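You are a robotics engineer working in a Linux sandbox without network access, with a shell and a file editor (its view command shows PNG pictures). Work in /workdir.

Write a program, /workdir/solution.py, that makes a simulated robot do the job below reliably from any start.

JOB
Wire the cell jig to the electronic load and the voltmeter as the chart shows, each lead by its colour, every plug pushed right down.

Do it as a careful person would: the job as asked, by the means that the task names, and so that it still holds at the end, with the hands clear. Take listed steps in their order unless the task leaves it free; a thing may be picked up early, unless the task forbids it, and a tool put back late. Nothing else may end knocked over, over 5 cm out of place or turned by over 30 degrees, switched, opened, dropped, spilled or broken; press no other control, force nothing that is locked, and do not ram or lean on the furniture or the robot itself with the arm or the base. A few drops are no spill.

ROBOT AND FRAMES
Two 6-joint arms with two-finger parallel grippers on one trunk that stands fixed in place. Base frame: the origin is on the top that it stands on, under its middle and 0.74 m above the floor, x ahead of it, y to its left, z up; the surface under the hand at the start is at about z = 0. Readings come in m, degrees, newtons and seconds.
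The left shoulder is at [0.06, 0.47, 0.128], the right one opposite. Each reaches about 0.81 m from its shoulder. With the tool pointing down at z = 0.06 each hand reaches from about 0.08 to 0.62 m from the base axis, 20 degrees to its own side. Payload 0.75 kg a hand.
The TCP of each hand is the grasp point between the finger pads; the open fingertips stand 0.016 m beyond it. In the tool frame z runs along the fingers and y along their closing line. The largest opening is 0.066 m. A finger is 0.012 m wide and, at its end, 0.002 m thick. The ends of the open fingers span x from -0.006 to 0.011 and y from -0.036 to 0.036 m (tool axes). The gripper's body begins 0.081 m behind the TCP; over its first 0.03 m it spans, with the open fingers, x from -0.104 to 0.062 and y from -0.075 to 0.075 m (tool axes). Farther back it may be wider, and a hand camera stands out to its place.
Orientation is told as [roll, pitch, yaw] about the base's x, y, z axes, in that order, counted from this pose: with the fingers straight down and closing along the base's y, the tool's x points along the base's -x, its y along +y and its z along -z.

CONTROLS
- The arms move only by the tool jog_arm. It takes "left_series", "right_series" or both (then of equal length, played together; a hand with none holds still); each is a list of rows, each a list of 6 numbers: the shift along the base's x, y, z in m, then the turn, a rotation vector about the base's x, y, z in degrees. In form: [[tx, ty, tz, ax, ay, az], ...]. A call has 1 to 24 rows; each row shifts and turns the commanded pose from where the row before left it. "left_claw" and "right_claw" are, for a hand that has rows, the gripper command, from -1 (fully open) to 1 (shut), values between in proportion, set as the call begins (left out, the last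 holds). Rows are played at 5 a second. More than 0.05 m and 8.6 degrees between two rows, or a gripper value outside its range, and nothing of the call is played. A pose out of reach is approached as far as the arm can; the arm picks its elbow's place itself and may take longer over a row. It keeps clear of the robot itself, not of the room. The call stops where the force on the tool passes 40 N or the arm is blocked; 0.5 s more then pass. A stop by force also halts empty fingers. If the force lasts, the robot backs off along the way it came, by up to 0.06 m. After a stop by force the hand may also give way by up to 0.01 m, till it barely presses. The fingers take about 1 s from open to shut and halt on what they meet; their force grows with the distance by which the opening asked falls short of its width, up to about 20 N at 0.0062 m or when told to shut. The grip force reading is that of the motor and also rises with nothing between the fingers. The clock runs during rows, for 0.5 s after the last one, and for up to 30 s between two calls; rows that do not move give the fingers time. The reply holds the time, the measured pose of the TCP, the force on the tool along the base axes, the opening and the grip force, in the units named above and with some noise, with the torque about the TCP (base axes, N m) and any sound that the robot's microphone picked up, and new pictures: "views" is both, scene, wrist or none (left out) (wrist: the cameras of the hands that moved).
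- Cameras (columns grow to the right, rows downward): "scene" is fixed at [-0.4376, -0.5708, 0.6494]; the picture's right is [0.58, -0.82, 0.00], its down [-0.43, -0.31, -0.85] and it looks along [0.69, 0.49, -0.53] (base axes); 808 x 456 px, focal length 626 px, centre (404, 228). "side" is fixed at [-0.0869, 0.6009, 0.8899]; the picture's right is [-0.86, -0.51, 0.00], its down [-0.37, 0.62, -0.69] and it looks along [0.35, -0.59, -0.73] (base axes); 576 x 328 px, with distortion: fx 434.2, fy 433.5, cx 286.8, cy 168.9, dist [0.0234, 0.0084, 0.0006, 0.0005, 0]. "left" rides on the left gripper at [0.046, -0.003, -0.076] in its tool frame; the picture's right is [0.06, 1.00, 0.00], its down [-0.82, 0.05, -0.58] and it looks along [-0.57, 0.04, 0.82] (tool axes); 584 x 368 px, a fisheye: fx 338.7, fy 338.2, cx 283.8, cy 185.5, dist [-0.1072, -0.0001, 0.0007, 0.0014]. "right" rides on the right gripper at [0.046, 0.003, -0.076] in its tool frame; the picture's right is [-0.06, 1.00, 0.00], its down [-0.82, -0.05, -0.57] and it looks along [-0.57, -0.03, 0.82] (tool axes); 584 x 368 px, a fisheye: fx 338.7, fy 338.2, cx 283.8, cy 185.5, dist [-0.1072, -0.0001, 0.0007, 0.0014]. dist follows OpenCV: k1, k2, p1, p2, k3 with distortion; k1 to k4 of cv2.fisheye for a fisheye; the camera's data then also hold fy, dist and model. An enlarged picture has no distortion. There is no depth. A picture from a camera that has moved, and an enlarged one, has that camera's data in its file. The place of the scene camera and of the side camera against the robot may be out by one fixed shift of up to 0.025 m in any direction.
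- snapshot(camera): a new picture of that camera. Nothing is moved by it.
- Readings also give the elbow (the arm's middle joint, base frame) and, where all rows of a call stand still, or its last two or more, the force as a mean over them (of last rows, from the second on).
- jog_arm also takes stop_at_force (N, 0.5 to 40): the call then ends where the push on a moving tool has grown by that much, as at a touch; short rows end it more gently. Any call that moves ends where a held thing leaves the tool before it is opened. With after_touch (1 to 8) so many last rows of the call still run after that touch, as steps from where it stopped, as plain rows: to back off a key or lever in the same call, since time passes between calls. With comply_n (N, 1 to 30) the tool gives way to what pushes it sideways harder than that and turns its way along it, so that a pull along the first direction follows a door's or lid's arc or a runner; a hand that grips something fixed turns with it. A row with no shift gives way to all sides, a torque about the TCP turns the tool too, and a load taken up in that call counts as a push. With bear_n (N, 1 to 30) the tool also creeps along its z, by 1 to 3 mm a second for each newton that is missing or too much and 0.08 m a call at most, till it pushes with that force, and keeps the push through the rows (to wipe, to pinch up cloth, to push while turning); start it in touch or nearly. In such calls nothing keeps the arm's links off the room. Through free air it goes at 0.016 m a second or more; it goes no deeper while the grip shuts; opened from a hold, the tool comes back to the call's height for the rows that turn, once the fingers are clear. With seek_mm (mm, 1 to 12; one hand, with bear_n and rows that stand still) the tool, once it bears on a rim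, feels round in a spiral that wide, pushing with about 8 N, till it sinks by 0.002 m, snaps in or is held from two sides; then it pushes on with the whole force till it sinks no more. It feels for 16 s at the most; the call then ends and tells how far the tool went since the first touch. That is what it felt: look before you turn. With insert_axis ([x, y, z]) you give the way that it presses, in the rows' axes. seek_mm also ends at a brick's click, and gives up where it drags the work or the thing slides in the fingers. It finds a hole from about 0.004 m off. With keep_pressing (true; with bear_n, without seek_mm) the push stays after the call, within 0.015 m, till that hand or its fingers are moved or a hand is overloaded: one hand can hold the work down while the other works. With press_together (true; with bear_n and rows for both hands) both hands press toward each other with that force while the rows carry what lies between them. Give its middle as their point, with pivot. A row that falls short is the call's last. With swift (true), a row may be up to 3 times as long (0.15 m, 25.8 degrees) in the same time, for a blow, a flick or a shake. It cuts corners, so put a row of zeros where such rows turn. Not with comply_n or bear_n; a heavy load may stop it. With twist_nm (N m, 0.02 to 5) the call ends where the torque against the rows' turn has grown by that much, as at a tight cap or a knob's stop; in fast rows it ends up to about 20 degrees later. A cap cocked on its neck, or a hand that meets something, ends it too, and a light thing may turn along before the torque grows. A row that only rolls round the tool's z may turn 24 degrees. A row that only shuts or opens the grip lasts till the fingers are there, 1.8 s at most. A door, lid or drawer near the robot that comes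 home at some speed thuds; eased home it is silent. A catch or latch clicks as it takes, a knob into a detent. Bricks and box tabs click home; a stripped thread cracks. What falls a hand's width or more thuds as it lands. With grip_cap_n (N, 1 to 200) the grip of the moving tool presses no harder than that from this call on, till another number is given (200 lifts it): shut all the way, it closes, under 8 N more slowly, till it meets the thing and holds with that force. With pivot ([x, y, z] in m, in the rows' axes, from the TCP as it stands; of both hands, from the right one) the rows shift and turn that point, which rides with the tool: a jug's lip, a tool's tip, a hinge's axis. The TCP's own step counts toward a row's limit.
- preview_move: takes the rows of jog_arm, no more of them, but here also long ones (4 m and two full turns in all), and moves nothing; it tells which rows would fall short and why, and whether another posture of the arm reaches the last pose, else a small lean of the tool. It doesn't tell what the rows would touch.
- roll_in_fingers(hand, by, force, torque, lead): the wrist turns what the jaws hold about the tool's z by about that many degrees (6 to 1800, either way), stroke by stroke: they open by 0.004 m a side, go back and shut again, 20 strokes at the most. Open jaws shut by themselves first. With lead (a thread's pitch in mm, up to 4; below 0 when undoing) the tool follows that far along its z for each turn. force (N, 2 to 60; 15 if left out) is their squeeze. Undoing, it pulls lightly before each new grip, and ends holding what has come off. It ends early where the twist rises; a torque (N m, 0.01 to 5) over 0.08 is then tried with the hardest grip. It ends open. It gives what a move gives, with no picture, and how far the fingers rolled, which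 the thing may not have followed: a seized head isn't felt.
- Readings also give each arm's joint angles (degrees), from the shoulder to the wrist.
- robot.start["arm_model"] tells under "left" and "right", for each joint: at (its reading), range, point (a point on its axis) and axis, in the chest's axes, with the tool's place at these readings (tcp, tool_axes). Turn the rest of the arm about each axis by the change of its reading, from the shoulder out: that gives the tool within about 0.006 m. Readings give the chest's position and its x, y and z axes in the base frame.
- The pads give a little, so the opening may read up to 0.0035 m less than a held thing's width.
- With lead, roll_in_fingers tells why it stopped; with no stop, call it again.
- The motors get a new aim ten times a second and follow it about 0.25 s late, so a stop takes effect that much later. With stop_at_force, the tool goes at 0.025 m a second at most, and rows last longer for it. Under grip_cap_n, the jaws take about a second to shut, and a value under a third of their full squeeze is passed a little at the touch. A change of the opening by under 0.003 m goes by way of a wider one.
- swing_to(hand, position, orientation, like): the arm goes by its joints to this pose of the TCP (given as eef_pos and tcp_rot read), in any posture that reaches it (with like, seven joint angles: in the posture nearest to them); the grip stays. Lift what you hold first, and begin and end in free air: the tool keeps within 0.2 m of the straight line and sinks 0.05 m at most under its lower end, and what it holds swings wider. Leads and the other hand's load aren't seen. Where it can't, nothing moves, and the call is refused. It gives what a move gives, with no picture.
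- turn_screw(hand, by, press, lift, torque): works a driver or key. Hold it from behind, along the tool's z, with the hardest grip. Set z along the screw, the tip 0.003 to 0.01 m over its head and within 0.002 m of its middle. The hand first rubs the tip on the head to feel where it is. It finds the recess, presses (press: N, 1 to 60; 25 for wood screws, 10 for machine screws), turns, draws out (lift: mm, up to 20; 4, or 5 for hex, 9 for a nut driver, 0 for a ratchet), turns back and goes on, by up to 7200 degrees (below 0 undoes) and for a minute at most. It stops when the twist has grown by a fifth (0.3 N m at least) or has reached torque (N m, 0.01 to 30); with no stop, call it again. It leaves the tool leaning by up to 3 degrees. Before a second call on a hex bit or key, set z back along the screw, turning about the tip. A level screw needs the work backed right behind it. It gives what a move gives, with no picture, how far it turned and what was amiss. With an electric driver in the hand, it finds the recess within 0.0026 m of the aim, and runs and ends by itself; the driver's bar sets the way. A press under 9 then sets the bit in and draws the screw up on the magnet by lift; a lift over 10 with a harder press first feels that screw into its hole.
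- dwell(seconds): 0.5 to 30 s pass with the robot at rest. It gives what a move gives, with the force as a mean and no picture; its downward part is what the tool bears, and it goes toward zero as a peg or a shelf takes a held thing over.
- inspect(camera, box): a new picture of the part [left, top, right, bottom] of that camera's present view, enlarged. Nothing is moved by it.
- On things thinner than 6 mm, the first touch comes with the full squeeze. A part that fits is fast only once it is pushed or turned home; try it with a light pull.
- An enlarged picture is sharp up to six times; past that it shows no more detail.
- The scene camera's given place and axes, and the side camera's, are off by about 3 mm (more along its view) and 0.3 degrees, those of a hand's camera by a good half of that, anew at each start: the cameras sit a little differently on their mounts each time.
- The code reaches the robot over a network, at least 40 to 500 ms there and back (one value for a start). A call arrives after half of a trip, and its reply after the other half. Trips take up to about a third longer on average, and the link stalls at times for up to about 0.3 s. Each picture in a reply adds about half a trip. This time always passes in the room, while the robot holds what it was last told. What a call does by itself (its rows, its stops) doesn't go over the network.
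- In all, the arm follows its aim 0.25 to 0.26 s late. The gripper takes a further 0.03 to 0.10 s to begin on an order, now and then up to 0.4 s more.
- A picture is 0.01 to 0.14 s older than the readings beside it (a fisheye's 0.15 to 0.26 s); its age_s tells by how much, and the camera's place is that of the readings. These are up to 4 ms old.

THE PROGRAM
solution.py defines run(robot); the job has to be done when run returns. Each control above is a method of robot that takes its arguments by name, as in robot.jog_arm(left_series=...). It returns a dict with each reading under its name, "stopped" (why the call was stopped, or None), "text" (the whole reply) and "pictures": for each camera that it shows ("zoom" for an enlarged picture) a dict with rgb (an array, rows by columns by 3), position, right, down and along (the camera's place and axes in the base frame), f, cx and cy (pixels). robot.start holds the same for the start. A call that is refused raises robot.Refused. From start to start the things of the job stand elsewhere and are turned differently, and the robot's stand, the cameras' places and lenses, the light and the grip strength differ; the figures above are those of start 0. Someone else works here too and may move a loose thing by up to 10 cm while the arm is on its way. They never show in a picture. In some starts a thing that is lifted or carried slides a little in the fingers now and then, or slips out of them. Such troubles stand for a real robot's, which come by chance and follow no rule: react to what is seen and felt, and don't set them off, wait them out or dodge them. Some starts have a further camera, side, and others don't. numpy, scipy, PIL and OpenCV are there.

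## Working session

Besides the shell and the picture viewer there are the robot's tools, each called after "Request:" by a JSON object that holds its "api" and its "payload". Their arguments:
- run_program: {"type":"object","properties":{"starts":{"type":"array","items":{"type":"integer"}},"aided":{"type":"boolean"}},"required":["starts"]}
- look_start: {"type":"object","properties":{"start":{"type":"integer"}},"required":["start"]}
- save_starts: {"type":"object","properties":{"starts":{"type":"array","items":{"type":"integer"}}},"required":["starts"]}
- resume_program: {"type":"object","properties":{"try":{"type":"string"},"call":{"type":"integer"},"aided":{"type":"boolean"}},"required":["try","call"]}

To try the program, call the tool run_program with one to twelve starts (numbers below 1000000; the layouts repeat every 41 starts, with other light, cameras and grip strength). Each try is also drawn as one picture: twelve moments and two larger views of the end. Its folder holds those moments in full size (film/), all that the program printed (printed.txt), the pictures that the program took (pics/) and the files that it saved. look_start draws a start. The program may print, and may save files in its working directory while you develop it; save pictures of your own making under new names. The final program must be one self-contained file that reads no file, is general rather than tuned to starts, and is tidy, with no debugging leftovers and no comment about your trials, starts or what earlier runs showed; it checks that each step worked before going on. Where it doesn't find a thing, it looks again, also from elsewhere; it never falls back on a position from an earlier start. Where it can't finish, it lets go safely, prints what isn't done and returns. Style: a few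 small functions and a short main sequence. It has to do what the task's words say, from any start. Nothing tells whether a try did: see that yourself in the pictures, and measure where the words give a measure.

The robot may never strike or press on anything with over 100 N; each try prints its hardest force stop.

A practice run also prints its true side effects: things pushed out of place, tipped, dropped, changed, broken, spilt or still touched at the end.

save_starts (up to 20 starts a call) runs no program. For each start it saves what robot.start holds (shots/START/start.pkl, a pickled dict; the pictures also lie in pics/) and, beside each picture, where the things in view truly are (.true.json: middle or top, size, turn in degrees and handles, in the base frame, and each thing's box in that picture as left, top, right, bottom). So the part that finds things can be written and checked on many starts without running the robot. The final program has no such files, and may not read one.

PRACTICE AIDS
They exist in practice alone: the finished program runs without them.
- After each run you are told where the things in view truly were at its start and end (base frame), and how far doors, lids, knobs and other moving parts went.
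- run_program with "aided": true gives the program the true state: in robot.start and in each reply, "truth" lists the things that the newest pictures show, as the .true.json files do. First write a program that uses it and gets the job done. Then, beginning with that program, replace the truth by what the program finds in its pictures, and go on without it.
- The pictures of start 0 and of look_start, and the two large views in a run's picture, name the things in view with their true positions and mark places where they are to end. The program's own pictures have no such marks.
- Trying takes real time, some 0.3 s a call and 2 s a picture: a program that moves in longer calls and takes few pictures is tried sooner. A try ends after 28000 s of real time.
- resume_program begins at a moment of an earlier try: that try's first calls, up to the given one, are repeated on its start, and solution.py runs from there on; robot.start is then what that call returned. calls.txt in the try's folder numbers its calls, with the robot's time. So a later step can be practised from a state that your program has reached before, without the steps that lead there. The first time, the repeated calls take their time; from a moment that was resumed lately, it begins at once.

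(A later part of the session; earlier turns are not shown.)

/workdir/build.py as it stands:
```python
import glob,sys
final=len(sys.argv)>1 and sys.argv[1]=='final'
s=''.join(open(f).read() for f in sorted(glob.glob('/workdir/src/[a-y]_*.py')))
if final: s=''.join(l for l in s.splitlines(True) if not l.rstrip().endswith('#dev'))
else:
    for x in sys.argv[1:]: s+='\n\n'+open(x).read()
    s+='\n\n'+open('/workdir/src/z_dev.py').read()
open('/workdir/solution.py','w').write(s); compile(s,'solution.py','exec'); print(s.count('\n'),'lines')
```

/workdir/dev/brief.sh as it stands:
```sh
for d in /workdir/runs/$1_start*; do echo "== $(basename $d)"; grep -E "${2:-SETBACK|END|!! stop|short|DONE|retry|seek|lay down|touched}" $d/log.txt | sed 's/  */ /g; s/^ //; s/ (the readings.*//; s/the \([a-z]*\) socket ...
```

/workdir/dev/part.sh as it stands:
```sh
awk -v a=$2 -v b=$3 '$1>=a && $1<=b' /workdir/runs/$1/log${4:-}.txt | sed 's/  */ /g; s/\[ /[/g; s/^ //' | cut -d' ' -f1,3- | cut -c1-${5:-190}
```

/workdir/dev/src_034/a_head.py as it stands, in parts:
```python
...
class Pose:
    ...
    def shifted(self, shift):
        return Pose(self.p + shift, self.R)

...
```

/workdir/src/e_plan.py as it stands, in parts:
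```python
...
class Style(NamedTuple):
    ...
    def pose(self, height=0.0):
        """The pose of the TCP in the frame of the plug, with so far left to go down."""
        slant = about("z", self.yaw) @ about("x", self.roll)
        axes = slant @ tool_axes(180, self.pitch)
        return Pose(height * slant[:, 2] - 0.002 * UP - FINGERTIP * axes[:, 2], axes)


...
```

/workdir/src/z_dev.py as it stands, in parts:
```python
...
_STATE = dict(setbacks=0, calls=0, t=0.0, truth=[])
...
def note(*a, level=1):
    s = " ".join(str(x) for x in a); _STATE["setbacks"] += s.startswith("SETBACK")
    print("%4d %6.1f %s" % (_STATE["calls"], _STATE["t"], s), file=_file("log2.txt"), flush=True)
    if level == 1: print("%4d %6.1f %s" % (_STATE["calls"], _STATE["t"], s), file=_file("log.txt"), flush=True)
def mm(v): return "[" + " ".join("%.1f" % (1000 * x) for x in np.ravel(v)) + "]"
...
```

View /workdir/runs/036_start5136/film.png

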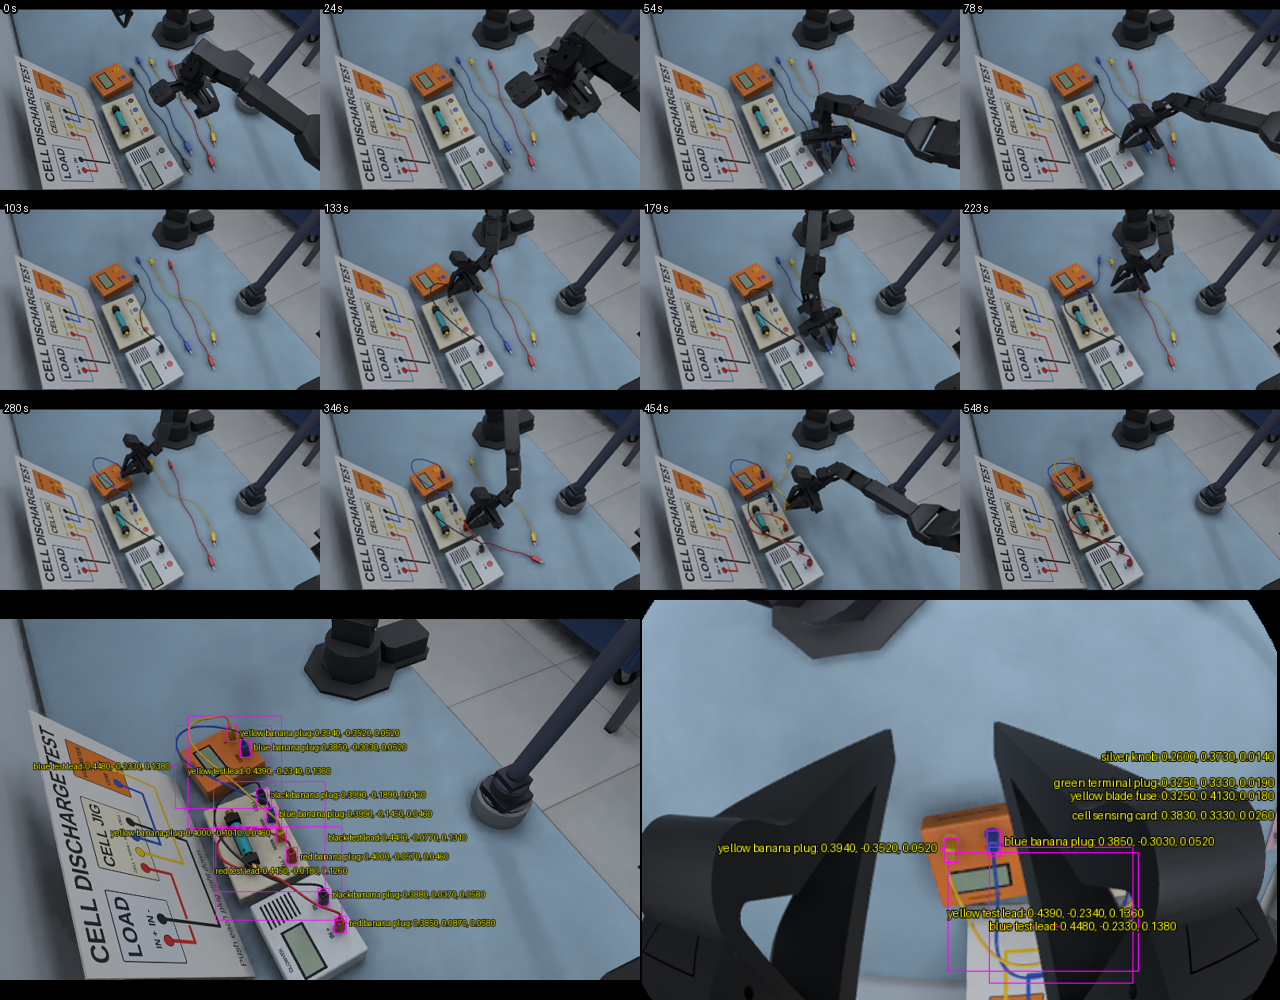

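```bash
cd /workdir && sh dev/part.sh 036_start5142 165 215 2 230; echo ...; sh dev/part.sh 036_start5142 305 335 "" 230
```

```text
165 mv l 7 [381.6 -106.1 65.1] trail [1.3 -5.0 40.2] F [-9.3 16.2 24.4] w 13.0 q [-74 52 58 66 54 -92]
165 pushed [-9.3 16.2 24.4] True
166 mv l 9 [382.6 -104.4 67.1] trail [-2.2 3.7 -14.5] F [-3.5 17.3 -5.1] w 13.0 q [-73 53 53 58 57 -84]
167 track ring blue 0.62 [393.5 -105.9 41.5] ypr[0 -2.4 -0.2] moved [0.3 2.0 0.9]
167 ins q0.62 tip [-1.4 0.2 -16.6] tilt [-4.6 0.7] held q0.28 tip[-0.2 0.3 -2.3] ypr[-1 3.3 -0.0] F [-3.5 17.3 -5.1] 
167 DONE the blue socket of the jig
167 lead []
168 mv l 1 [384.0 -106.1 73.7] trail [-0.8 2.0 -7.9] F [0.9 -2.9 0.5] w 27.8 q [-73 53 52 58 58 -84]
169 mv l 4 [355.0 -97.7 72.5] trail [-0.8 0.1 -18.0] F [5.2 -19.6 -4.8] w 27.8 q [-76 48 63 66 56 -93]
170 mv l 4 [311.3 -85.5 123.6] trail [0.5 -0.5 -15.3] F [4.1 -16.8 -3.6] w 27.8 q [-81 39 69 65 61 -92]
171 mv l 2 [309.6 -84.3 152.0] trail [-1.2 0.7 -18.0] F [0.2 -0.4 -5.5] w 27.8 q [-81 38 67 62 63 -87]
172 mv l 13 [201.2 326.8 344.7] trail [1.2 -3.2 4.7] F [5.3 -4.9 5.4] w 27.8 q [-38 -20 89 -9 120 -42]
173 mv r 4 [295.8 -314.5 342.3] trail [-4.2 -2.3 2.3] F [-7.9 -4.2 -6.8] w 65.9 q [30 -6 75 5 118 32]
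174 plugs blue 0 [279.1 -339.8 6.9] -132 q0.60
174 option the blue socket of the voltmeter right 1.2 1.2
174 pick right cost 1.0 (126, 16, 7) [279.1 -339.8 6.9]
175 mv r 11 [276.4 -331.0 124.5] trail [-1.1 -2.5 2.0] F [1.1 0.6 4.8] w 65.9 q [45 6 111 -16 96 -14]
176 track plug blue 0.78 [285.6 -328.9 10.0] ypr[-129 -3.0 1.3] moved [6.5 10.8 3.0]
176 lying q0.78 [285.6 -328.9 10.0] ypr[-129 -3.0 1.3] fingertip at [21.2 0.3 100.9] F [1.1 0.6 4.8] 
176 track ring yellow 0.57 [394.8 -321.9 42.7] ypr[0 -1.2 -0.6] moved [9.6 6.7 2.7]
176 track ring blue 0.99 [390.6 -271.5 42.2] ypr[0 -2.2 -1.9] moved [8.4 7.1 2.2]
176 pick right cost 0.6 (126, 16, 0) [277.2 -336.0 6.9]
177 mv r 5 [290.5 -317.5 76.2] trail [-3.9 -4.0 2.0] F [-7.1 -5.1 1.7] w 39.8 q [44 16 108 -14 93 -19]
178 track plug blue 0.82 [284.6 -326.8 8.1] ypr[-129 0.7 2.9] moved [-1.0 2.1 -1.9]
178 lying q0.82 [284.6 -326.8 8.1] ypr[-129 0.7 2.9] fingertip at [-2.2 4.9 55.6] F [-7.1 -5.1 1.7] 
179 mv r 1 [291.0 -317.0 75.7] trail [-3.4 -3.5 1.5] F [-6.7 -4.8 1.7] w 27.8 q [44 16 108 -14 93 -19]
180 mv r 8 [288.8 -318.5 38.4] trail [-0.2 -1.6 3.8] F [0.7 1. 3.6] w 27.8 q [43 18 113 -14 83 -19]
181 track plug blue 0.82 [283.3 -324.9 7.8] ypr[-128 0.5 3.0] moved [-1.3 1.9 -0.3]
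181 lying q0.82 [283.3 -324.9 7.8] ypr[-128 0.5 3.0] fingertip at [-0.2 4.3 17.4] F [0.7 1. 3.6] 
182 mv r 5 [285.9 -317.3 19.3] trail [-0.2 -3.0 4.4] F [0.6 0.4 4.2] w 27.8 q [44 20 114 -14 80 -17]
183 track plug blue 0.78 [282.9 -324.1 8.4] ypr[-128 0.3 2.6] moved [-0.4 0.8 0.6]
183 lying q0.78 [282.9 -324.1 8.4] ypr[-128 0.3 2.6] fingertip at [1.4 1.1 -1.7] F [0.6 0.4 4.2] 
184 mv r 1 [285.9 -317.2 19.0] trail [-0.2 -2.9 4.1] F [0.9 1.5 4.5] w 13.0 q [44 20 114 -14 80 -17]
184 closed w 13.0 miss [1.4 1.2 0.3]
185 mv r 7 [284.2 -317.5 100.2] trail [-3.2 -4.8 -4.7] F [1.7 -1.9 -5.6] w 13.0 q [44 12 109 -14 94 -20]
186 held q0.52 tip[2.2 -0.3 -2.9] ypr[1 4.2 0.0]
186 insert the blue socket of the voltmeter cost 0.7 az -15 easiest 0.2
187 mv r 18 [284.4 -301.2 108.6] trail [-1.0 -48.9 -14.6] F [-5. -6.8 -0.8] w 0.0 q [55 8 112 -25 91 19] !! stopped in row 7 (right hand): the held thing left the tool; the commanded pose is now the measured one thud []
188 mv r 1 [284.3 -301.0 108.4] trail [-0.1 0.2 -0.2] F [-3.5 -5.5 0.4] w 28.0 q [54 9 112 -25 91 19]
189 mv r 3 [284.1 -301.3 162.9] trail [-0.3 -0.1 -7.1] F [0.4 0.3 -5.8] w 28.0 q [54 5 106 -25 101 14]
189 SETBACK the right arm did not get where it was sent
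190 mv r 9 [304.9 -299.7 332.4] trail [4.9 3.9 -7.6] F [0.1 0. -5.1] w 65.9 q [32 -3 74 5 118 34]
191 box voltmeter [386.9 -310.7 40.0] 2 1
192 mv r 5 [338.7 -309.4 188.9] trail [1.8 1.3 -1.1] F [2.6 1.5 4.2] w 65.9 q [28 -4 102 2 86 29]
193 box voltmeter [384.1 -303.0 40.0] 3 1
194 mv r 7 [204.8 -327.7 337.3] trail [4.8 2.3 -2.7] F [1.3 -1.9 -6.4] w 65.9 q [38 -20 90 8 120 42]
195 mv l 6 [200.7 160.4 338.7] trail [0.7 0.4 -1.3] F [-5.2 9.2 -9.5] w 65.9 q [-58 5 64 -15 119 -65]
197 mv l 6 [200.4 322.3 342.2] trail [0.4 -7.7 2.2] F [5.5 -5.1 5.5] w 65.9 q [-39 -20 89 -9 120 -43]
198 mv r 6 [202.1 -155.5 338.7] trail [2.1 4.5 -1.3] F [-5. -8.8 -9.2] w 65.9 q [58 7 61 15 120 66]
200 mv r 4 [202.1 -76.6 338.6] trail [2.1 3.4 -1.4] F [-5.3 -13.3 -11.9] w 65.9 q [70 21 39 0 121 70]
201 plugs blue 2 [241.5 -360.5 7.0] -138 q0.71
201 option the blue socket of the voltmeter right 1.1 1.1
201 pick right cost 0.7 (121, 8, 0) [241.5 -360.5 7.0]
202 mv r 10 [246.1 -353.3 126.2] trail [-0.7 0.9 2.5] F [0.3 1.4 4.1] w 65.9 q [38 -2 118 -6 94 -11]
203 track plug blue 0.76 [244.3 -354.9 5.3] ypr[-135 2.0 1.0] moved [2.8 5.6 -1.6]
203 lying q0.76 [244.3 -354.9 5.3] ypr[-135 2.0 1.0] fingertip at [2.0 2.9 107.2] F [0.3 1.4 4.1] 
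203 pick right cost 0.5 (121, 8, 0) [244.3 -354.9 7.0]
204 mv r 5 [249.5 -348.5 71.7] trail [1.6 1.8 1.9] F [2.1 0.9 4.2] w 40.0 q [39 4 123 -7 82 -11]
205 track plug blue 0.85 [243.4 -351.5 6.3] ypr[-134 1.5 2.8] moved [-0.9 3.4 1.0]
205 lying q0.85 [243.4 -351.5 6.3] ypr[-134 1.5 2.8] fingertip at [-0.4 6.1 51.3] F [2.1 0.9 4.2] 
206 mv r 1 [249.3 -348.9 70.1] trail [1.4 1.4 0.3] F [3.4 2.9 1.8] w 28.0 q [39 4 123 -7 82 -11]
207 mv r 10 [248.3 -345.3 38.0] trail [2.0 1.5 2.1] F [1.7 0.2 3.2] w 28.0 q [40 8 125 -7 76 -10]
208 track plug blue 0.78 [242.8 -349.8 6.4] ypr[-134 1.0 2.7] moved [-0.6 1.8 0.1]
208 lying q0.78 [242.8 -349.8 6.4] ypr[-134 1.0 2.7] fingertip at [0.0 3.3 17.7] F [1.7 0.2 3.2] 
209 mv r 6 [247.6 -342.7 18.4] trail [2.6 2.0 2.5] F [1.3 0.2 4.2] w 28.0 q [40 11 126 -7 72 -10]
210 track plug blue 0.72 [242.4 -348.6 7.9] ypr[-134 -3.4 2.5] moved [-0.4 1.1 1.5]
210 lying q0.72 [242.4 -348.6 7.9] ypr[-134 -3.4 2.5] fingertip at [-0.4 1.0 -3.2] F [1.3 0.2 4.2] 
211 mv r 1 [247.5 -342.9 18.3] trail [2.5 1.8 2.4] F [-0.3 -0.2 3.9] w 13.0 q [40 11 126 -7 72 -9]
211 closed w 13.0 miss [-0.4 1.1 -1.2]
212 mv r 7 [244.3 -345.7 100.8] trail [0.3 -0.0 -5.0] F [0. -0.1 -6.9] w 13.0 q [40 1 120 -7 90 -11]
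213 held q0.52 tip[-0.3 -0.3 -3.6] ypr[1 8.7 0.0]
213 insert the blue socket of the voltmeter cost 0.6 az -20 easiest 0.3
214 mv r 17 [274.3 -236.0 121.1] trail [2.9 1.1 -3.5] F [1.2 8.4 -3.1] w 13.0 q [81 5 129 -62 79 132]
215 track ring blue 0.99 [394.9 -255.6 50.4] ypr[-0 -3.8 0.2] moved [12.3 22.4 10.4]
215 ins q0.99 tip [-107.0 -23.2 38.4] tilt [-3.7 -2.8] held q0.61 tip[-0.3 -0.3 -3.6] ypr[0 9.1 0.0] F [1.2 8.4 -3.1] 
...
305 ins q0.61 tip [0.3 0.2 -16.9] tilt [-2.9 1.4] held q0.24 tip[1.5 0.4 -4.5] ypr[-0 0.2 0.0] F [-4.2 12.5 1.5] 
305 DONE the yellow socket of the jig
305 lead []
312 plugs yellow 0 [199.8 -362.8 7.0] -125 q0.76
312 option the yellow socket of the voltmeter right 0.6 0.6
312 pick right cost 0.0 (126, 0, 0) [199.8 -362.8 7.0]
314 lying q0.76 [204.3 -353.3 4.3] ypr[-122 1.4 1.1] fingertip at [5.3 5.2 107.6] F [1.1 0.7 4.1] 
314 pick right cost 0.0 (126, 0, 0) [204.3 -353.3 7.0]
316 lying q0.78 [203.0 -350.2 8.0] ypr[-122 -3.8 2.6] fingertip at [5.0 4.1 48.7] F [1.9 1.8 3.8] 
319 lying q0.75 [202.5 -348.5 8.1] ypr[-121 -3.6 1.2] fingertip at [2.0 1.1 18.4] F [-4.3 -4.8 1.6] 
321 lying q0.69 [202.0 -347.3 8.1] ypr[-121 -3.2 3.2] fingertip at [-0.9 1.1 -2.3] F [1.5 2.3 4.3] 
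322 closed w 13.0 miss [-0.9 1.2 -0.3]
324 held q0.43 tip[-0.3 -0.3 -3.4] ypr[0 -1.2 0.0]
324 insert the yellow socket of the voltmeter cost 0.5 az -5 easiest 0.6
326 ins q0.99 tip [-88.2 -14.9 42.3] tilt [-40.6 -0.6] held q0.52 tip[-7.5 -0.3 1.6] ypr[-0 41.4 0.1] F [1.5 7.6 -0.5] 
326 retry: suppressed the yellow plug has slipped in the fingers
327 spot cost 2.3
327 lay down at [190.0 -270.0 6.9] ypr[-136 0.0 0.0]
329 touched [1.2 2. 16.9]
332 SETBACK could not line the plug up with the yellow socket of the voltmeter
334 box voltmeter [385.7 -311.6 40.0] by one ring
```

```bash
cd /workdir && cat > dev/x20.py <<'EOF'
_next_job = next_job
_P = dict(n=0, rng=None)
def next_job(bench, colour):
    arm, end, socket = _next_job(bench, colour)
    if _P["rng"] is None:
        _P["rng"] = np.random.default_rng(int(abs(bench.arms[0].robot.start["left_eef_pos"][0]) * 1e4) + int(abs(bench.arms[0].robot.start["right_eef_pos"][1]) * 1e4))
        _P["boxes"] = set()
    rng = _P["rng"]; _P["n"] += 1
    a = rng.uniform(0, 2 * np.pi); d = rng.uniform(0.06, 0.1) * np.array([np.cos(a), np.sin(a), 0])
    if socket.box not in _P["boxes"]:
        _P["boxes"].add(socket.box)
        socket.box.pose = socket.box.pose.shifted(d)
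        note("retry: INJECT box", socket.box.name, mm(d))
    elif colour in ("yellow", "red") and colour not in _P["boxes"]:
        _P["boxes"].add(colour)
        end.p = end.p + d; end.cable = [c.shifted(d) for c in end.cable]
        note("retry: INJECT plug", colour, mm(d))
    _STATE["setbacks"] = 0
    return arm, end, socket
EOF
python build.py dev/x20.py
```

```text
1360 lines
```

Request:
{"api": "run_program", "payload": {"starts": [5145,5146,5147,5161,5148,5153], "aided": true}}

```text
start 5145: the program ran to its end; ended at 662 s after 489 calls; force stops 1, the hardest at 42 N; side effects: none; picture: runs/037_start5145/film.png
truly, at the start (base frame, m): red test lead middle [0.203, 0.118, 0.003]; red banana plug middle [0.216, 0.341, 0.007], turned -101.0 degrees; red banana plug middle [0.19, -0.105, 0.007], turned -102.0 degrees; black test lead middle [0.28, -0.019, 0.003]; black banana plug middle [0.281, 0.205, 0.007], turned -97.0 degrees; black banana plug middle [0.28, -0.242, 0.007], turned -98.0 degrees; yellow test lead middle [0.133, -0.036, 0.003]; yellow banana plug middle [0.087, 0.183, 0.007], turned -85.0 degrees; yellow banana plug middle [0.179, -0.254, 0.007], turned -87.0 degrees; blue test lead middle [0.242, -0.114, 0.003]; blue banana plug middle [0.247, 0.109, 0.007], turned -99.0 degrees; blue banana plug middle [0.238, -0.338, 0.007], turned -100.0 degrees; bench voltmeter middle [0.376, -0.229, 0.02], turned -89.0 degrees; cell test jig middle [0.392, -0.025, 0.029], turned -90.0 degrees; electronic load middle [0.384, 0.199, 0.023], turned -85.0 degrees; wiring chart middle [0.576, -0.013, 0.133], turned -88.0 degrees
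truly, at the end (base frame, m): red test lead middle [0.401, 0.114, 0.121]; red banana plug middle [0.34, 0.22, 0.058], turned 178.0 degrees; red banana plug middle [0.35, 0.041, 0.046], turned -22.0 degrees; black test lead middle [0.399, 0.05, 0.119]; black banana plug middle [0.344, 0.171, 0.058], turned -161.0 degrees; black banana plug middle [0.35, -0.091, 0.046], turned -1.0 degrees; yellow test lead middle [0.38, -0.139, 0.129]; yellow banana plug middle [0.35, -0.003, 0.046], turned 153.0 degrees; yellow banana plug middle [0.334, -0.255, 0.052], turned -92.0 degrees; blue test lead middle [0.388, -0.169, 0.094]; blue banana plug middle [0.35, -0.047, 0.046], turned 149.0 degrees; blue banana plug middle [0.333, -0.205, 0.052], turned 3.0 degrees; green terminal plug middle [0.275, 0.433, 0.019], turned -90.0 degrees; cell sensing card middle [0.333, 0.433, 0.026], turned -90.0 degrees; silver knob middle [0.21, 0.473, 0.014], turned 90.0 degrees; yellow blade fuse middle [0.275, 0.513, 0.018], turned -90.0 degrees

start 5146: the program ran to its end; ended at 760 s after 541 calls; force stops 1, the hardest at 40 N; side effects: none; picture: runs/037_start5146/film.png
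truly, at the start (base frame, m): red test lead middle [0.255, -0.06, 0.003]; red banana plug middle [0.255, 0.164, 0.007], turned -104.0 degrees; red banana plug middle [0.255, -0.283, 0.007], turned -105.0 degrees; black test lead middle [0.337, -0.107, 0.003]; black banana plug middle [0.329, 0.116, 0.007], turned -95.0 degrees; black banana plug middle [0.345, -0.33, 0.007], turned -96.0 degrees; yellow test lead middle [0.217, -0.157, 0.003]; yellow banana plug middle [0.208, 0.066, 0.007], turned -95.0 degrees; yellow banana plug middle [0.226, -0.381, 0.007], turned -96.0 degrees; blue test lead middle [0.293, -0.001, 0.003]; blue banana plug middle [0.299, 0.222, 0.007], turned -99.0 degrees; blue banana plug middle [0.287, -0.225, 0.007], turned -100.0 degrees; electronic load middle [0.439, 0.126, 0.023], turned -84.0 degrees; bench voltmeter middle [0.44, -0.279, 0.02], turned -88.0 degrees; cell test jig middle [0.442, -0.075, 0.029], turned -90.0 degrees; cell sensing card middle [0.383, 0.383, 0.026], turned -90.0 degrees
truly, at the end (base frame, m): red test lead middle [0.416, 0.062, 0.09]; red banana plug middle [0.395, 0.146, 0.058], turned -176.0 degrees; red banana plug middle [0.399, -0.004, 0.046], turned -17.0 degrees; black test lead middle [0.453, -0.037, 0.09]; black banana plug middle [0.401, 0.096, 0.058], turned 94.0 degrees; black banana plug middle [0.39, -0.135, 0.046], turned -26.0 degrees; yellow test lead middle [0.387, -0.182, 0.078]; yellow banana plug middle [0.396, -0.048, 0.046], turned 173.0 degrees; yellow banana plug middle [0.399, -0.305, 0.052], turned -2.0 degrees; blue test lead middle [0.402, -0.148, 0.086]; blue banana plug middle [0.393, -0.091, 0.046], turned 174.0 degrees; blue banana plug middle [0.398, -0.255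, 0.052], turned 65.0 degrees; silver knob middle [0.26, 0.423, 0.014], turned 90.0 degrees; green terminal plug middle [0.325, 0.383, 0.019], turned -90.0 degrees; cell sensing card middle [0.383, 0.383, 0.026], turned -90.0 degrees; yellow blade fuse middle [0.325, 0.463, 0.018], turned -90.0 degrees

start 5147: the program ran to its end; ended at 665 s after 504 calls; force stops 0; side effects: none; picture: runs/037_start5147/film.png
truly, at the start (base frame, m): red test lead middle [0.209, -0.111, 0.003]; red banana plug middle [0.202, 0.111, 0.007], turned 116.0 degrees; red banana plug middle [0.216, -0.334, 0.007], turned -171.0 degrees; black test lead middle [0.285, -0.02, 0.003]; black banana plug middle [0.285, 0.204, 0.007], turned -104.0 degrees; black banana plug middle [0.285, -0.243, 0.007], turned -105.0 degrees; yellow test lead middle [0.184, 0.045, 0.003]; yellow banana plug middle [0.227, 0.264, 0.007], turned -133.0 degrees; yellow banana plug middle [0.147, -0.175, 0.007], turned -117.0 degrees; blue test lead middle [0.245, -0.033, 0.003]; blue banana plug middle [0.245, 0.191, 0.007], turned -104.0 degrees; blue banana plug middle [0.245, -0.256, 0.007], turned -105.0 degrees; electronic load middle [0.384, 0.176, 0.023], turned -96.0 degrees; cell test jig middle [0.392, -0.025, 0.029], turned -90.0 degrees; bench voltmeter middle [0.378, -0.21, 0.02], turned -88.0 degrees; wiring chart middle [0.58, 0.001, 0.133], turned -91.0 degrees
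truly, at the end (base frame, m): red test lead middle [0.346, 0.088, 0.075]; red banana plug middle [0.345, 0.205, 0.058], turned 84.0 degrees; red banana plug middle [0.35, 0.041, 0.046], turned -21.0 degrees; black test lead middle [0.387, 0.039, 0.139]; black banana plug middle [0.34, 0.155, 0.058], turned -161.0 degrees; black banana plug middle [0.35, -0.091, 0.046], turned -2.0 degrees; yellow test lead middle [0.338, -0.116, 0.076]; yellow banana plug middle [0.35, -0.003, 0.046], turned 169.0 degrees; yellow banana plug middle [0.337, -0.236, 0.052], turned -1.0 degrees; blue test lead middle [0.397, -0.131, 0.141]; blue banana plug middle [0.35, -0.047, 0.046], turned 169.0 degrees; blue banana plug middle [0.335, -0.187, 0.052], turned -12.0 degrees; green terminal plug middle [0.275, 0.433, 0.019], turned -90.0 degrees; cell sensing card middle [0.333, 0.433, 0.026], turned -90.0 degrees; silver knob middle [0.21, 0.473, 0.014], turned 90.0 degrees; yellow blade fuse middle [0.275, 0.513, 0.018], turned -90.0 degrees

start 5161: the program ran to its end; ended at 807 s after 518 calls; force stops 0; side effects: none; picture: runs/037_start5161/film.png
truly, at the start (base frame, m): red test lead middle [0.166, -0.017, 0.003]; red banana plug middle [0.153, 0.206, 0.007], turned -94.0 degrees; red banana plug middle [0.178, -0.24, 0.007], turned -95.0 degrees; black test lead middle [0.241, -0.011, 0.003]; black banana plug middle [0.228, 0.212, 0.007], turned -94.0 degrees; black banana plug middle [0.254, -0.234, 0.007], turned -95.0 degrees; yellow test lead middle [0.099, 0.039, 0.003]; yellow banana plug middle [0.085, 0.262, 0.007], turned -94.0 degrees; yellow banana plug middle [0.113, -0.184, 0.007], turned -95.0 degrees; blue test lead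 middle [0.184, 0.158, 0.003]; blue banana plug middle [0.174, 0.381, 0.007], turned -95.0 degrees; blue banana plug middle [0.193, -0.066, 0.007], turned -96.0 degrees; bench voltmeter middle [0.339, -0.118, 0.02], turned -98.0 degrees; electronic load middle [0.327, 0.294, 0.023], turned -89.0 degrees; cell test jig middle [0.342, 0.075, 0.029], turned -90.0 degrees; wiring chart middle [0.524, 0.075, 0.133], turned -90.0 degrees
truly, at the end (base frame, m): red test lead middle [0.347, 0.204, 0.119]; red banana plug middle [0.285, 0.318, 0.058], turned 21.0 degrees; red banana plug middle [0.299, 0.142, 0.046], turned 22.0 degrees; black test lead middle [0.34, 0.143, 0.124]; black banana plug middle [0.285, 0.268, 0.058], turned -165.0 degrees; black banana plug middle [0.299, 0.01, 0.046], turned 23.0 degrees; yellow test lead middle [0.229, -0.032, 0.047]; yellow banana plug middle [0.299, 0.098, 0.046], turned 180.0 degrees; yellow banana plug middle [0.176, -0.163, 0.007], turned 75.0 degrees; blue test lead middle [0.318, 0.014, 0.097]; blue banana plug middle [0.299, 0.054, 0.046], turned 161.0 degrees; blue banana plug middle [0.301, -0.088, 0.052], turned 0.0 degrees; bench voltmeter middle [0.339, -0.118, 0.02], turned -98.0 degrees; cell test jig middle [0.341, 0.076, 0.029], turned -90.0 degrees; wiring chart middle [0.524, 0.075, 0.133], turned -90.0 degrees; electronic load middle [0.327, 0.294, 0.023], turned -89.0 degrees
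Not done: the yellow socket of the voltmeter has no plug pushed right down.

start 5148: the program ran to its end; ended at 909 s after 536 calls; force stops 0; side effects: none; picture: runs/037_start5148/film.png
truly, at the start (base frame, m): red test lead middle [0.252, -0.006, 0.003]; red banana plug middle [0.262, 0.216, 0.007], turned 158.0 degrees; red banana plug middle [0.254, -0.227, 0.007], turned 22.0 degrees; black test lead middle [0.33, -0.188, 0.003]; black banana plug middle [0.329, 0.036, 0.007], turned -97.0 degrees; black banana plug middle [0.331, -0.411, 0.007], turned -98.0 degrees; yellow test lead middle [0.216, -0.196, 0.003]; yellow banana plug middle [0.203, 0.027, 0.007], turned -94.0 degrees; yellow banana plug middle [0.23, -0.419, 0.007], turned -95.0 degrees; blue test lead middle [0.286, -0.11, 0.003]; blue banana plug middle [0.293, 0.113, 0.007], turned -99.0 degrees; blue banana plug middle [0.277, -0.333, 0.007], turned -87.0 degrees; bench voltmeter middle [0.431, -0.342, 0.02], turned -82.0 degrees; electronic load middle [0.434, 0.083, 0.023], turned -93.0 degrees; cell test jig middle [0.442, -0.125, 0.029], turned -90.0 degrees; wiring chart middle [0.628, -0.096, 0.133], turned -89.0 degrees
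truly, at the end (base frame, m): red test lead middle [0.451, 0.002, 0.137]; red banana plug middle [0.394, 0.111, 0.058], turned 176.0 degrees; red banana plug middle [0.4, -0.059, 0.046], turned -21.0 degrees; black test lead middle [0.439, -0.06, 0.136]; black banana plug middle [0.391, 0.061, 0.058], turned -179.0 degrees; black banana plug middle [0.4, -0.191, 0.046], turned 5.0 degrees; yellow test lead middle [0.426, -0.25, 0.137]; yellow banana plug middle [0.4, -0.103, 0.046], turned 164.0 degrees; yellow banana plug middle [0.393, -0.373, 0.052], turned -26.0 degrees; blue test lead middle [0.439, -0.25, 0.146]; blue banana plug middle [0.4, -0.147, 0.046], turned 159.0 degrees; blue banana plug middle [0.386, -0.324, 0.052], turned -20.0 degrees; silver knob middle [0.26, 0.373, 0.014], turned 90.0 degrees; green terminal plug middle [0.325, 0.333, 0.019], turned -90.0 degrees; yellow blade fuse middle [0.325, 0.413, 0.018], turned -90.0 degrees; cell sensing card middle [0.383, 0.333, 0.026], turned -90.0 degrees

start 5153: the program ran to its end; ended at 1436 s after 893 calls; force stops 0; side effects: none; picture: runs/037_start5153/film.png
truly, at the start (base frame, m): red test lead middle [0.302, -0.112, 0.003]; red banana plug middle [0.295, 0.111, 0.007], turned -93.0 degrees; red banana plug middle [0.324, -0.334, 0.007], turned -83.0 degrees; black test lead middle [0.338, -0.005, 0.003]; black banana plug middle [0.342, 0.218, 0.007], turned -98.0 degrees; black banana plug middle [0.335, -0.229, 0.007], turned -99.0 degrees; yellow test lead middle [0.212, -0.019, 0.003]; yellow banana plug middle [0.226, 0.204, 0.007], turned -101.0 degrees; yellow banana plug middle [0.197, -0.242, 0.007], turned -102.0 degrees; blue test lead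 middle [0.264, -0.028, 0.003]; blue banana plug middle [0.27, 0.196, 0.007], turned -95.0 degrees; blue banana plug middle [0.257, -0.251, 0.007], turned -98.0 degrees; electronic load middle [0.441, 0.185, 0.023], turned -85.0 degrees; bench voltmeter middle [0.445, -0.218, 0.02], turned -94.0 degrees; cell test jig middle [0.442, -0.025, 0.029], turned -90.0 degrees; wiring chart middle [0.624, -0.025, 0.133], turned -90.0 degrees
truly, at the end (base frame, m): red test lead middle [0.281, 0.086, 0.05]; red banana plug middle [0.313, 0.191, 0.007], turned 4.0 degrees; red banana plug middle [0.391, 0.035, 0.046], turned -2.0 degrees; black test lead middle [0.439, 0.034, 0.14]; black banana plug middle [0.402, 0.156, 0.058], turned -173.0 degrees; black banana plug middle [0.399, -0.097, 0.046], turned 3.0 degrees; yellow test lead middle [0.41, -0.109, 0.099]; yellow banana plug middle [0.394, -0.009, 0.046], turned 168.0 degrees; yellow banana plug middle [0.401, -0.24, 0.052], turned -1.0 degrees; blue test lead middle [0.421, -0.106, 0.091]; blue banana plug middle [0.397, -0.053, 0.046], turned -102.0 degrees; blue banana plug middle [0.405, -0.19, 0.052], turned 79.0 degrees; green terminal plug middle [0.325, 0.433, 0.019], turned -90.0 degrees; silver knob middle [0.26, 0.473, 0.014], turned 90.0 degrees; cell sensing card middle [0.383, 0.433, 0.026], turned -90.0 degrees; yellow blade fuse middle [0.325, 0.513, 0.018], turned -90.0 degrees
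Not done: the red socket of the load has no plug pushed right down.
```

```bash
cd /workdir && sh dev/brief.sh 037 'SETBACK|INJECT|pulled|regrip|retry: cable|seek|lay down|END|!!|DONE|box ' 130 | grep -v "snap" | awk '/== 037_start5145/,/== 037_start5147/' | head -70; sh dev/brief.sh 037 'SETBACK|INJECT|pulled|regrip|retry: cable|seek|lay down|END|!!|DONE|box ' 130 | grep -v "snap" | awk '/== 037_start5153/,0'
```

```text
== 037_start5145
4 box load [337.4 195.6 46.0] 5 1
7 box jig [333.1 -18.0 34.0] 5 1
7 box voltmeter [335.5 -223.0 40.0] 6 1
9 box voltmeter [330.1 -230.5 40.0] 6 1
11 box jig [348.3 -27.3 34.0] 5 6
14 box load [339.3 196.5 46.0] 6 1
25 retry: INJECT box jig [-72.1 -28.9 0.0]
66 DONE black jig
73 retry: INJECT box load [79.8 54.2 0.0]
87 lay down at [220.0 180.0 6.9] ypr[82 0.0 0.0]
91 SETBACK could not line the plug up with black load
93 box load [338.5 195.1 46.0] 5 1
95 box load [338.0 196.6 46.0] 6 1
131 DONE black load
180 DONE blue jig
187 retry: INJECT box voltmeter [86.2 32.6 0.0]
201 lay down at [190.0 -330.0 6.9] ypr[-109 0.0 0.0]
247 DONE blue voltmeter
256 retry: INJECT plug yellow [-6.7 62.6 0.0]
296 DONE yellow jig
321 lay down at [340.0 -330.0 6.9] ypr[-77 0.0 0.0]
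323 mv r 5 [340.9 -316.5 35.1] trail [6.4 3.3 21.8] F [0.3 1.1 3. ] w 12.7 q [ 47 17 116 -32 72 -38] !! the force on the tool pass
325 SETBACK could not line the plug up with yellow voltmeter
327 box voltmeter [327.1 -232.8 40.0] by one ring
329 box voltmeter [329.0 -230.4 40.0] by one ring
372 DONE yellow voltmeter
382 retry: INJECT plug red [90.0 18.7 0.0]
384 retry: cable [277.6 63.5 7.0] (85, 0, 0) 0
386 SETBACK lost sight of the red cable
443 DONE red jig
446 mv r 4 [301.9 55.5 108.0] trail [21.1 -12.0 -25.4] F [-0.1 -7.5 1.2] w 27.8 q [ 81 68 15 -57 106 86] !! None None ['right hand
446 SETBACK the right arm did not get where it was sent
484 DONE red load
489 END wall 1392 cpu 69
== 037_start5146
4 box load [421.8 120.6 46.0] 10 1
7 box jig [396.8 -60.0 34.0] 1 6
7 box voltmeter [400.1 -266.7 40.0] 3 1
9 box voltmeter [397.4 -275.7 40.0] 4 1
11 box jig [398.4 -69.3 34.0] 2 6
14 box load [408.3 113.5 46.0] 8 1
25 retry: INJECT box jig [-82.4 42.3 0.0]
43 lay down at [160.0 -120.0 6.9] ypr[-130 0.0 0.0]
47 SETBACK could not line the plug up with black jig
49 box jig [398.1 -66.6 34.0] 2 6
51 box jig [398.2 -69.6 34.0] 2 6
57 retry: INJECT box load [60.8 23.9 0.0]
78 mv l 4 [323.2 104.8 20.7] trail [-17.2 -13.9 31.2] F [ 1.8 -2.6 1.2] w 28.9 q [-55 43 68 3 93 4] !! the force on the tool passe
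80 SETBACK the left arm did not get where it was sent
129 DONE black jig
181 DONE black load
247 retry: regrip
260 DONE blue jig
267 retry: INJECT box voltmeter [16.5 82.1 0.0]
310 DONE blue voltmeter
321 retry: INJECT plug yellow [69.1 -12.2 0.0]
326 SETBACK lost sight of the yellow plug
375 DONE yellow jig
419 DONE yellow voltmeter
428 retry: INJECT plug red [37.3 -47.2 0.0]
475 DONE red jig
536 DONE red load
541 END wall 1581 cpu 80
== 037_start5147
== 037_start5153
4 box load [359.2 163.9 46.0] 8 1
7 box jig [392.2 -25.4 34.0] 4 1
7 box voltmeter [408.3 -213.4 40.0] 0 1
9 box voltmeter [402.2 -219.8 40.0] 0 1
11 box jig [402.9 -32.2 34.0] 4 6
14 box load [376.1 169.8 46.0] 11 1
25 retry: INJECT box jig [66.9 66.0 0.0]
70 DONE black jig
77 retry: INJECT box load [-99.2 -11.6 0.0]
79 retry: cable [358.3 69.7 7.0] (100, 0, 0) 26
86 SETBACK no grip on the black cable
93 SETBACK lost sight of the black plug
100 SETBACK lost sight of the black plug
108 mv r 7 [274.4 186.6 163.3] trail [-19.3 18.9 26.4] F [-1.4 -4. 0.5] w 66.0 q [ 70 59 14 7 72 144] !! None None ['right hand ou
109 SETBACK the right arm did not get where it was sent
118 SETBACK lost sight of the black plug
178 DONE black load
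192 SETBACK lost sight of the blue plug
202 retry: cable [236.6 64.3 6.9] (85, 180, 0) 11
213 lay down at [190.0 60.0 6.9] ypr[101 0.0 0.0]
241 lay down at [310.0 -0.0 6.9] ypr[39 0.0 0.0]
245 SETBACK could not line the plug up with blue jig
247 box jig [368.2 -39.4 34.0] 1 3
250 box jig [401.3 -29.7 34.0] 4 1
297 lay down at [160.0 30.0 6.9] ypr[133 0.0 0.0]
301 SETBACK could not line the plug up with blue jig
304 box jig [399.0 -39.9 34.0] 4 3
306 box jig [401.0 -30.6 34.0] 4 1
363 DONE blue jig
369 retry: INJECT box voltmeter [-65.9 -1.5 0.0]
382 SETBACK no clean grip on the blue plug
425 DONE blue voltmeter
436 retry: INJECT plug yellow [83.1 -51.8 0.0]
440 SETBACK lost sight of the yellow plug
490 DONE yellow voltmeter
536 DONE yellow jig
551 retry: INJECT plug red [25.6 95.7 0.0]
554 retry: cable [319.7 -137.8 7.0] (100, 0, 0) 34
565 lay down at [250.0 -180.0 6.9] ypr[-92 0.0 0.0]
623 retry: regrip
641 DONE red jig
652 SETBACK lost sight of the red plug
659 SETBACK lost sight of the red plug
664 retry: cable [213.3 150.1 52.9] (85, 0, 0) 19
678 SETBACK no grip on the red cable
684 SETBACK lost sight of the red plug
689 retry: cable [213.1 150.4 52.9] (85, 0, 0) 19
703 SETBACK no grip on the red cable
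709 SETBACK lost sight of the red plug
716 SETBACK lost sight of the red plug
723 SETBACK lost sight of the red plug
728 retry: cable [211.4 149.9 52.9] (85, 0, 0) 18
742 SETBACK no grip on the red cable
748 SETBACK lost sight of the red plug
753 retry: cable [212.9 150.2 52.9] (85, 0, 0) 18
767 SETBACK no grip on the red cable
773 SETBACK lost sight of the red plug
781 SETBACK lost sight of the red plug
787 retry: cable [212.9 148.9 52.9] (85, 0, 0) 19
801 SETBACK no grip on the red cable
807 SETBACK lost sight of the red plug
814 SETBACK lost sight of the red plug
819 retry: cable [212.8 150.2 52.9] (85, 0, 0) 19
833 SETBACK no grip on the red cable
839 SETBACK lost sight of the red plug
844 retry: cable [213.1 149.3 52.9] (85, 0, 0) 19
858 SETBACK no grip on the red cable
864 SETBACK lost sight of the red plug
872 SETBACK lost sight of the red plug
878 retry: cable [212.9 149.1 52.9] (85, 0, 0) 19
892 SETBACK no grip on the red cable
893 END wall 2542 cpu 203
== 037_start5161
4 box jig [302.4 89.2 34.0] -2 3
7 box voltmeter [293.5 -97.8 40.0] -7 1
14 box load [285.6 306.0 46.0] -0 1
17 box voltmeter [295.0 -104.1 40.0] -7 1
20 box jig [302.9 85.4 34.0] -2 3
22 box load [285.1 302.2 46.0] -1 1
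33 retry: INJECT box jig [13.2 59.5 0.0]
72 DONE black jig
79 retry: INJECT box load [41.6 54.5 0.0]
117 DONE black load
171 DONE blue jig
181 retry: INJECT box voltmeter [30.2 59.2 0.0]
232 DONE blue voltmeter
241 retry: INJECT plug red [-79.6 52.0 0.0]
245 SETBACK lost sight of the red plug
292 retry: regrip
305 retry: regrip
315 retry: pulled out
315 lay down at [100.0 -60.0 6.9] ypr[-121 0.0 0.0]
319 SETBACK the plug did not go home in red jig
321 box jig [301.2 90.7 34.0] -1 1
323 box jig [302.0 86.9 34.0] -2 1
367 DONE red jig
417 DONE red load
426 retry: INJECT plug yellow [-5.2 -81.2 0.0]
431 SETBACK lost sight of the yellow plug
478 DONE yellow jig
501 mv l 6 [239.2 -126.1 122.0] trail [-1.5 8.9 -7.2] F [-0.2 6.1 1.5] w 13.0 q [-89 67 14 56 94 -82] !! None None ['left hand out
503 mv l 4 [245.1 -127.3 102.1] trail [-4.2 3.2 11.7] F [-1.2 5.7 3.1] w 13.0 q [-88 69 14 56 93 -82] !! None None ['left hand out
505 mv l 3 [247.0 -127.2 94.6] trail [-17.2 4.9 -19.6] F [-0.5 -5.4 -2.3] w 13.0 q [-88 69 15 56 92 -82] !! None None ['left hand 
506 mv l 2 [247.0 -126.0 109.5] trail [0.0 1.2 -10.1] F [ 0.1 0.9 -1.4] w 13.0 q [-88 69 14 56 93 -80] !! None None ['left hand ou
507 mv l 2 [247.1 -123.8 104.2] trail [24.8 8.7 -19.1] F [ 0.5 -14.2 -3.7] w 13.0 q [-88 68 17 56 93 -82] !! None None ['left hand
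507 lay down at [220.0 -180.0 6.9] ypr[-106 0.0 0.0]
508 mv l 19 [239.7 -131.0 118.0] trail [17.0 39.7 74.4] F [-0.1 1.6 2.7] w 13.0 q [-85 65 12 39 93 -89] !! None None ['left hand o
510 mv l 3 [238.6 -129.5 122.0] trail [-1.1 1.5 -48.0] F [ 1.4 -8.1 2.9] w 27.8 q [-85 68 4 38 96 -87] !! None None ['left hand ou
510 SETBACK the left arm did not get where it was sent
511 mv l 3 [238.5 -129.0 113.7] trail [-0.1 0.5 -56.3] F [-0.6 8.9 -8. ] w 27.8 q [-85 68 6 38 96 -87] !! None None ['left hand ou
511 SETBACK the left arm did not get where it was sent
512 mv l 3 [238.5 -128.5 113.6] trail [0.0 0.5 -56.4] F [-0.4 2. -6.7] w 27.8 q [-85 68 6 38 96 -87] !! None None ['left hand out 
512 SETBACK the left arm did not get where it was sent
513 mv l 3 [238.0 -126.0 126.6] trail [-0.5 2.5 -43.4] F [-0.6 5.9 -7.3] w 27.8 q [-85 66 8 38 96 -87] !! None None ['left hand ou
513 SETBACK the left arm did not get where it was sent
514 mv l 3 [237.7 -125.3 127.4] trail [-0.3 0.7 -42.6] F [-0.3 -0.9 -5.4] w 27.8 q [-85 66 8 38 96 -87] !! None None ['left hand o
514 SETBACK the left arm did not get where it was sent
515 mv l 3 [237.6 -124.2 131.5] trail [-0.1 1.1 -38.5] F [-1.2 1.9 -7.3] w 27.8 q [-85 65 7 38 97 -86] !! None None ['left hand ou
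515 SETBACK the left arm did not get where it was sent
516 mv l 2 [237.5 -122.0 141.7] trail [-0.1 2.2 -28.3] F [-1.2 5.3 -7.9] w 27.8 q [-85 64 8 38 97 -86] !! None None ['left hand ou
516 SETBACK the left arm did not get where it was sent
517 mv l 2 [237.2 -121.2 144.5] trail [-0.3 0.8 -25.5] F [ 0. -1.4 -3.7] w 27.8 q [-85 63 9 38 97 -86] !! None None ['left hand ou
517 SETBACK the left arm did not get where it was sent
518 mv l 2 [237.0 -120.5 147.4] trail [-0.2 0.7 -22.6] F [-0.2 3.1 -6.7] w 27.8 q [-85 63 9 38 97 -86] !! None None ['left hand ou
518 SETBACK the left arm did not get where it was sent
518 END wall 1576 cpu 79
```

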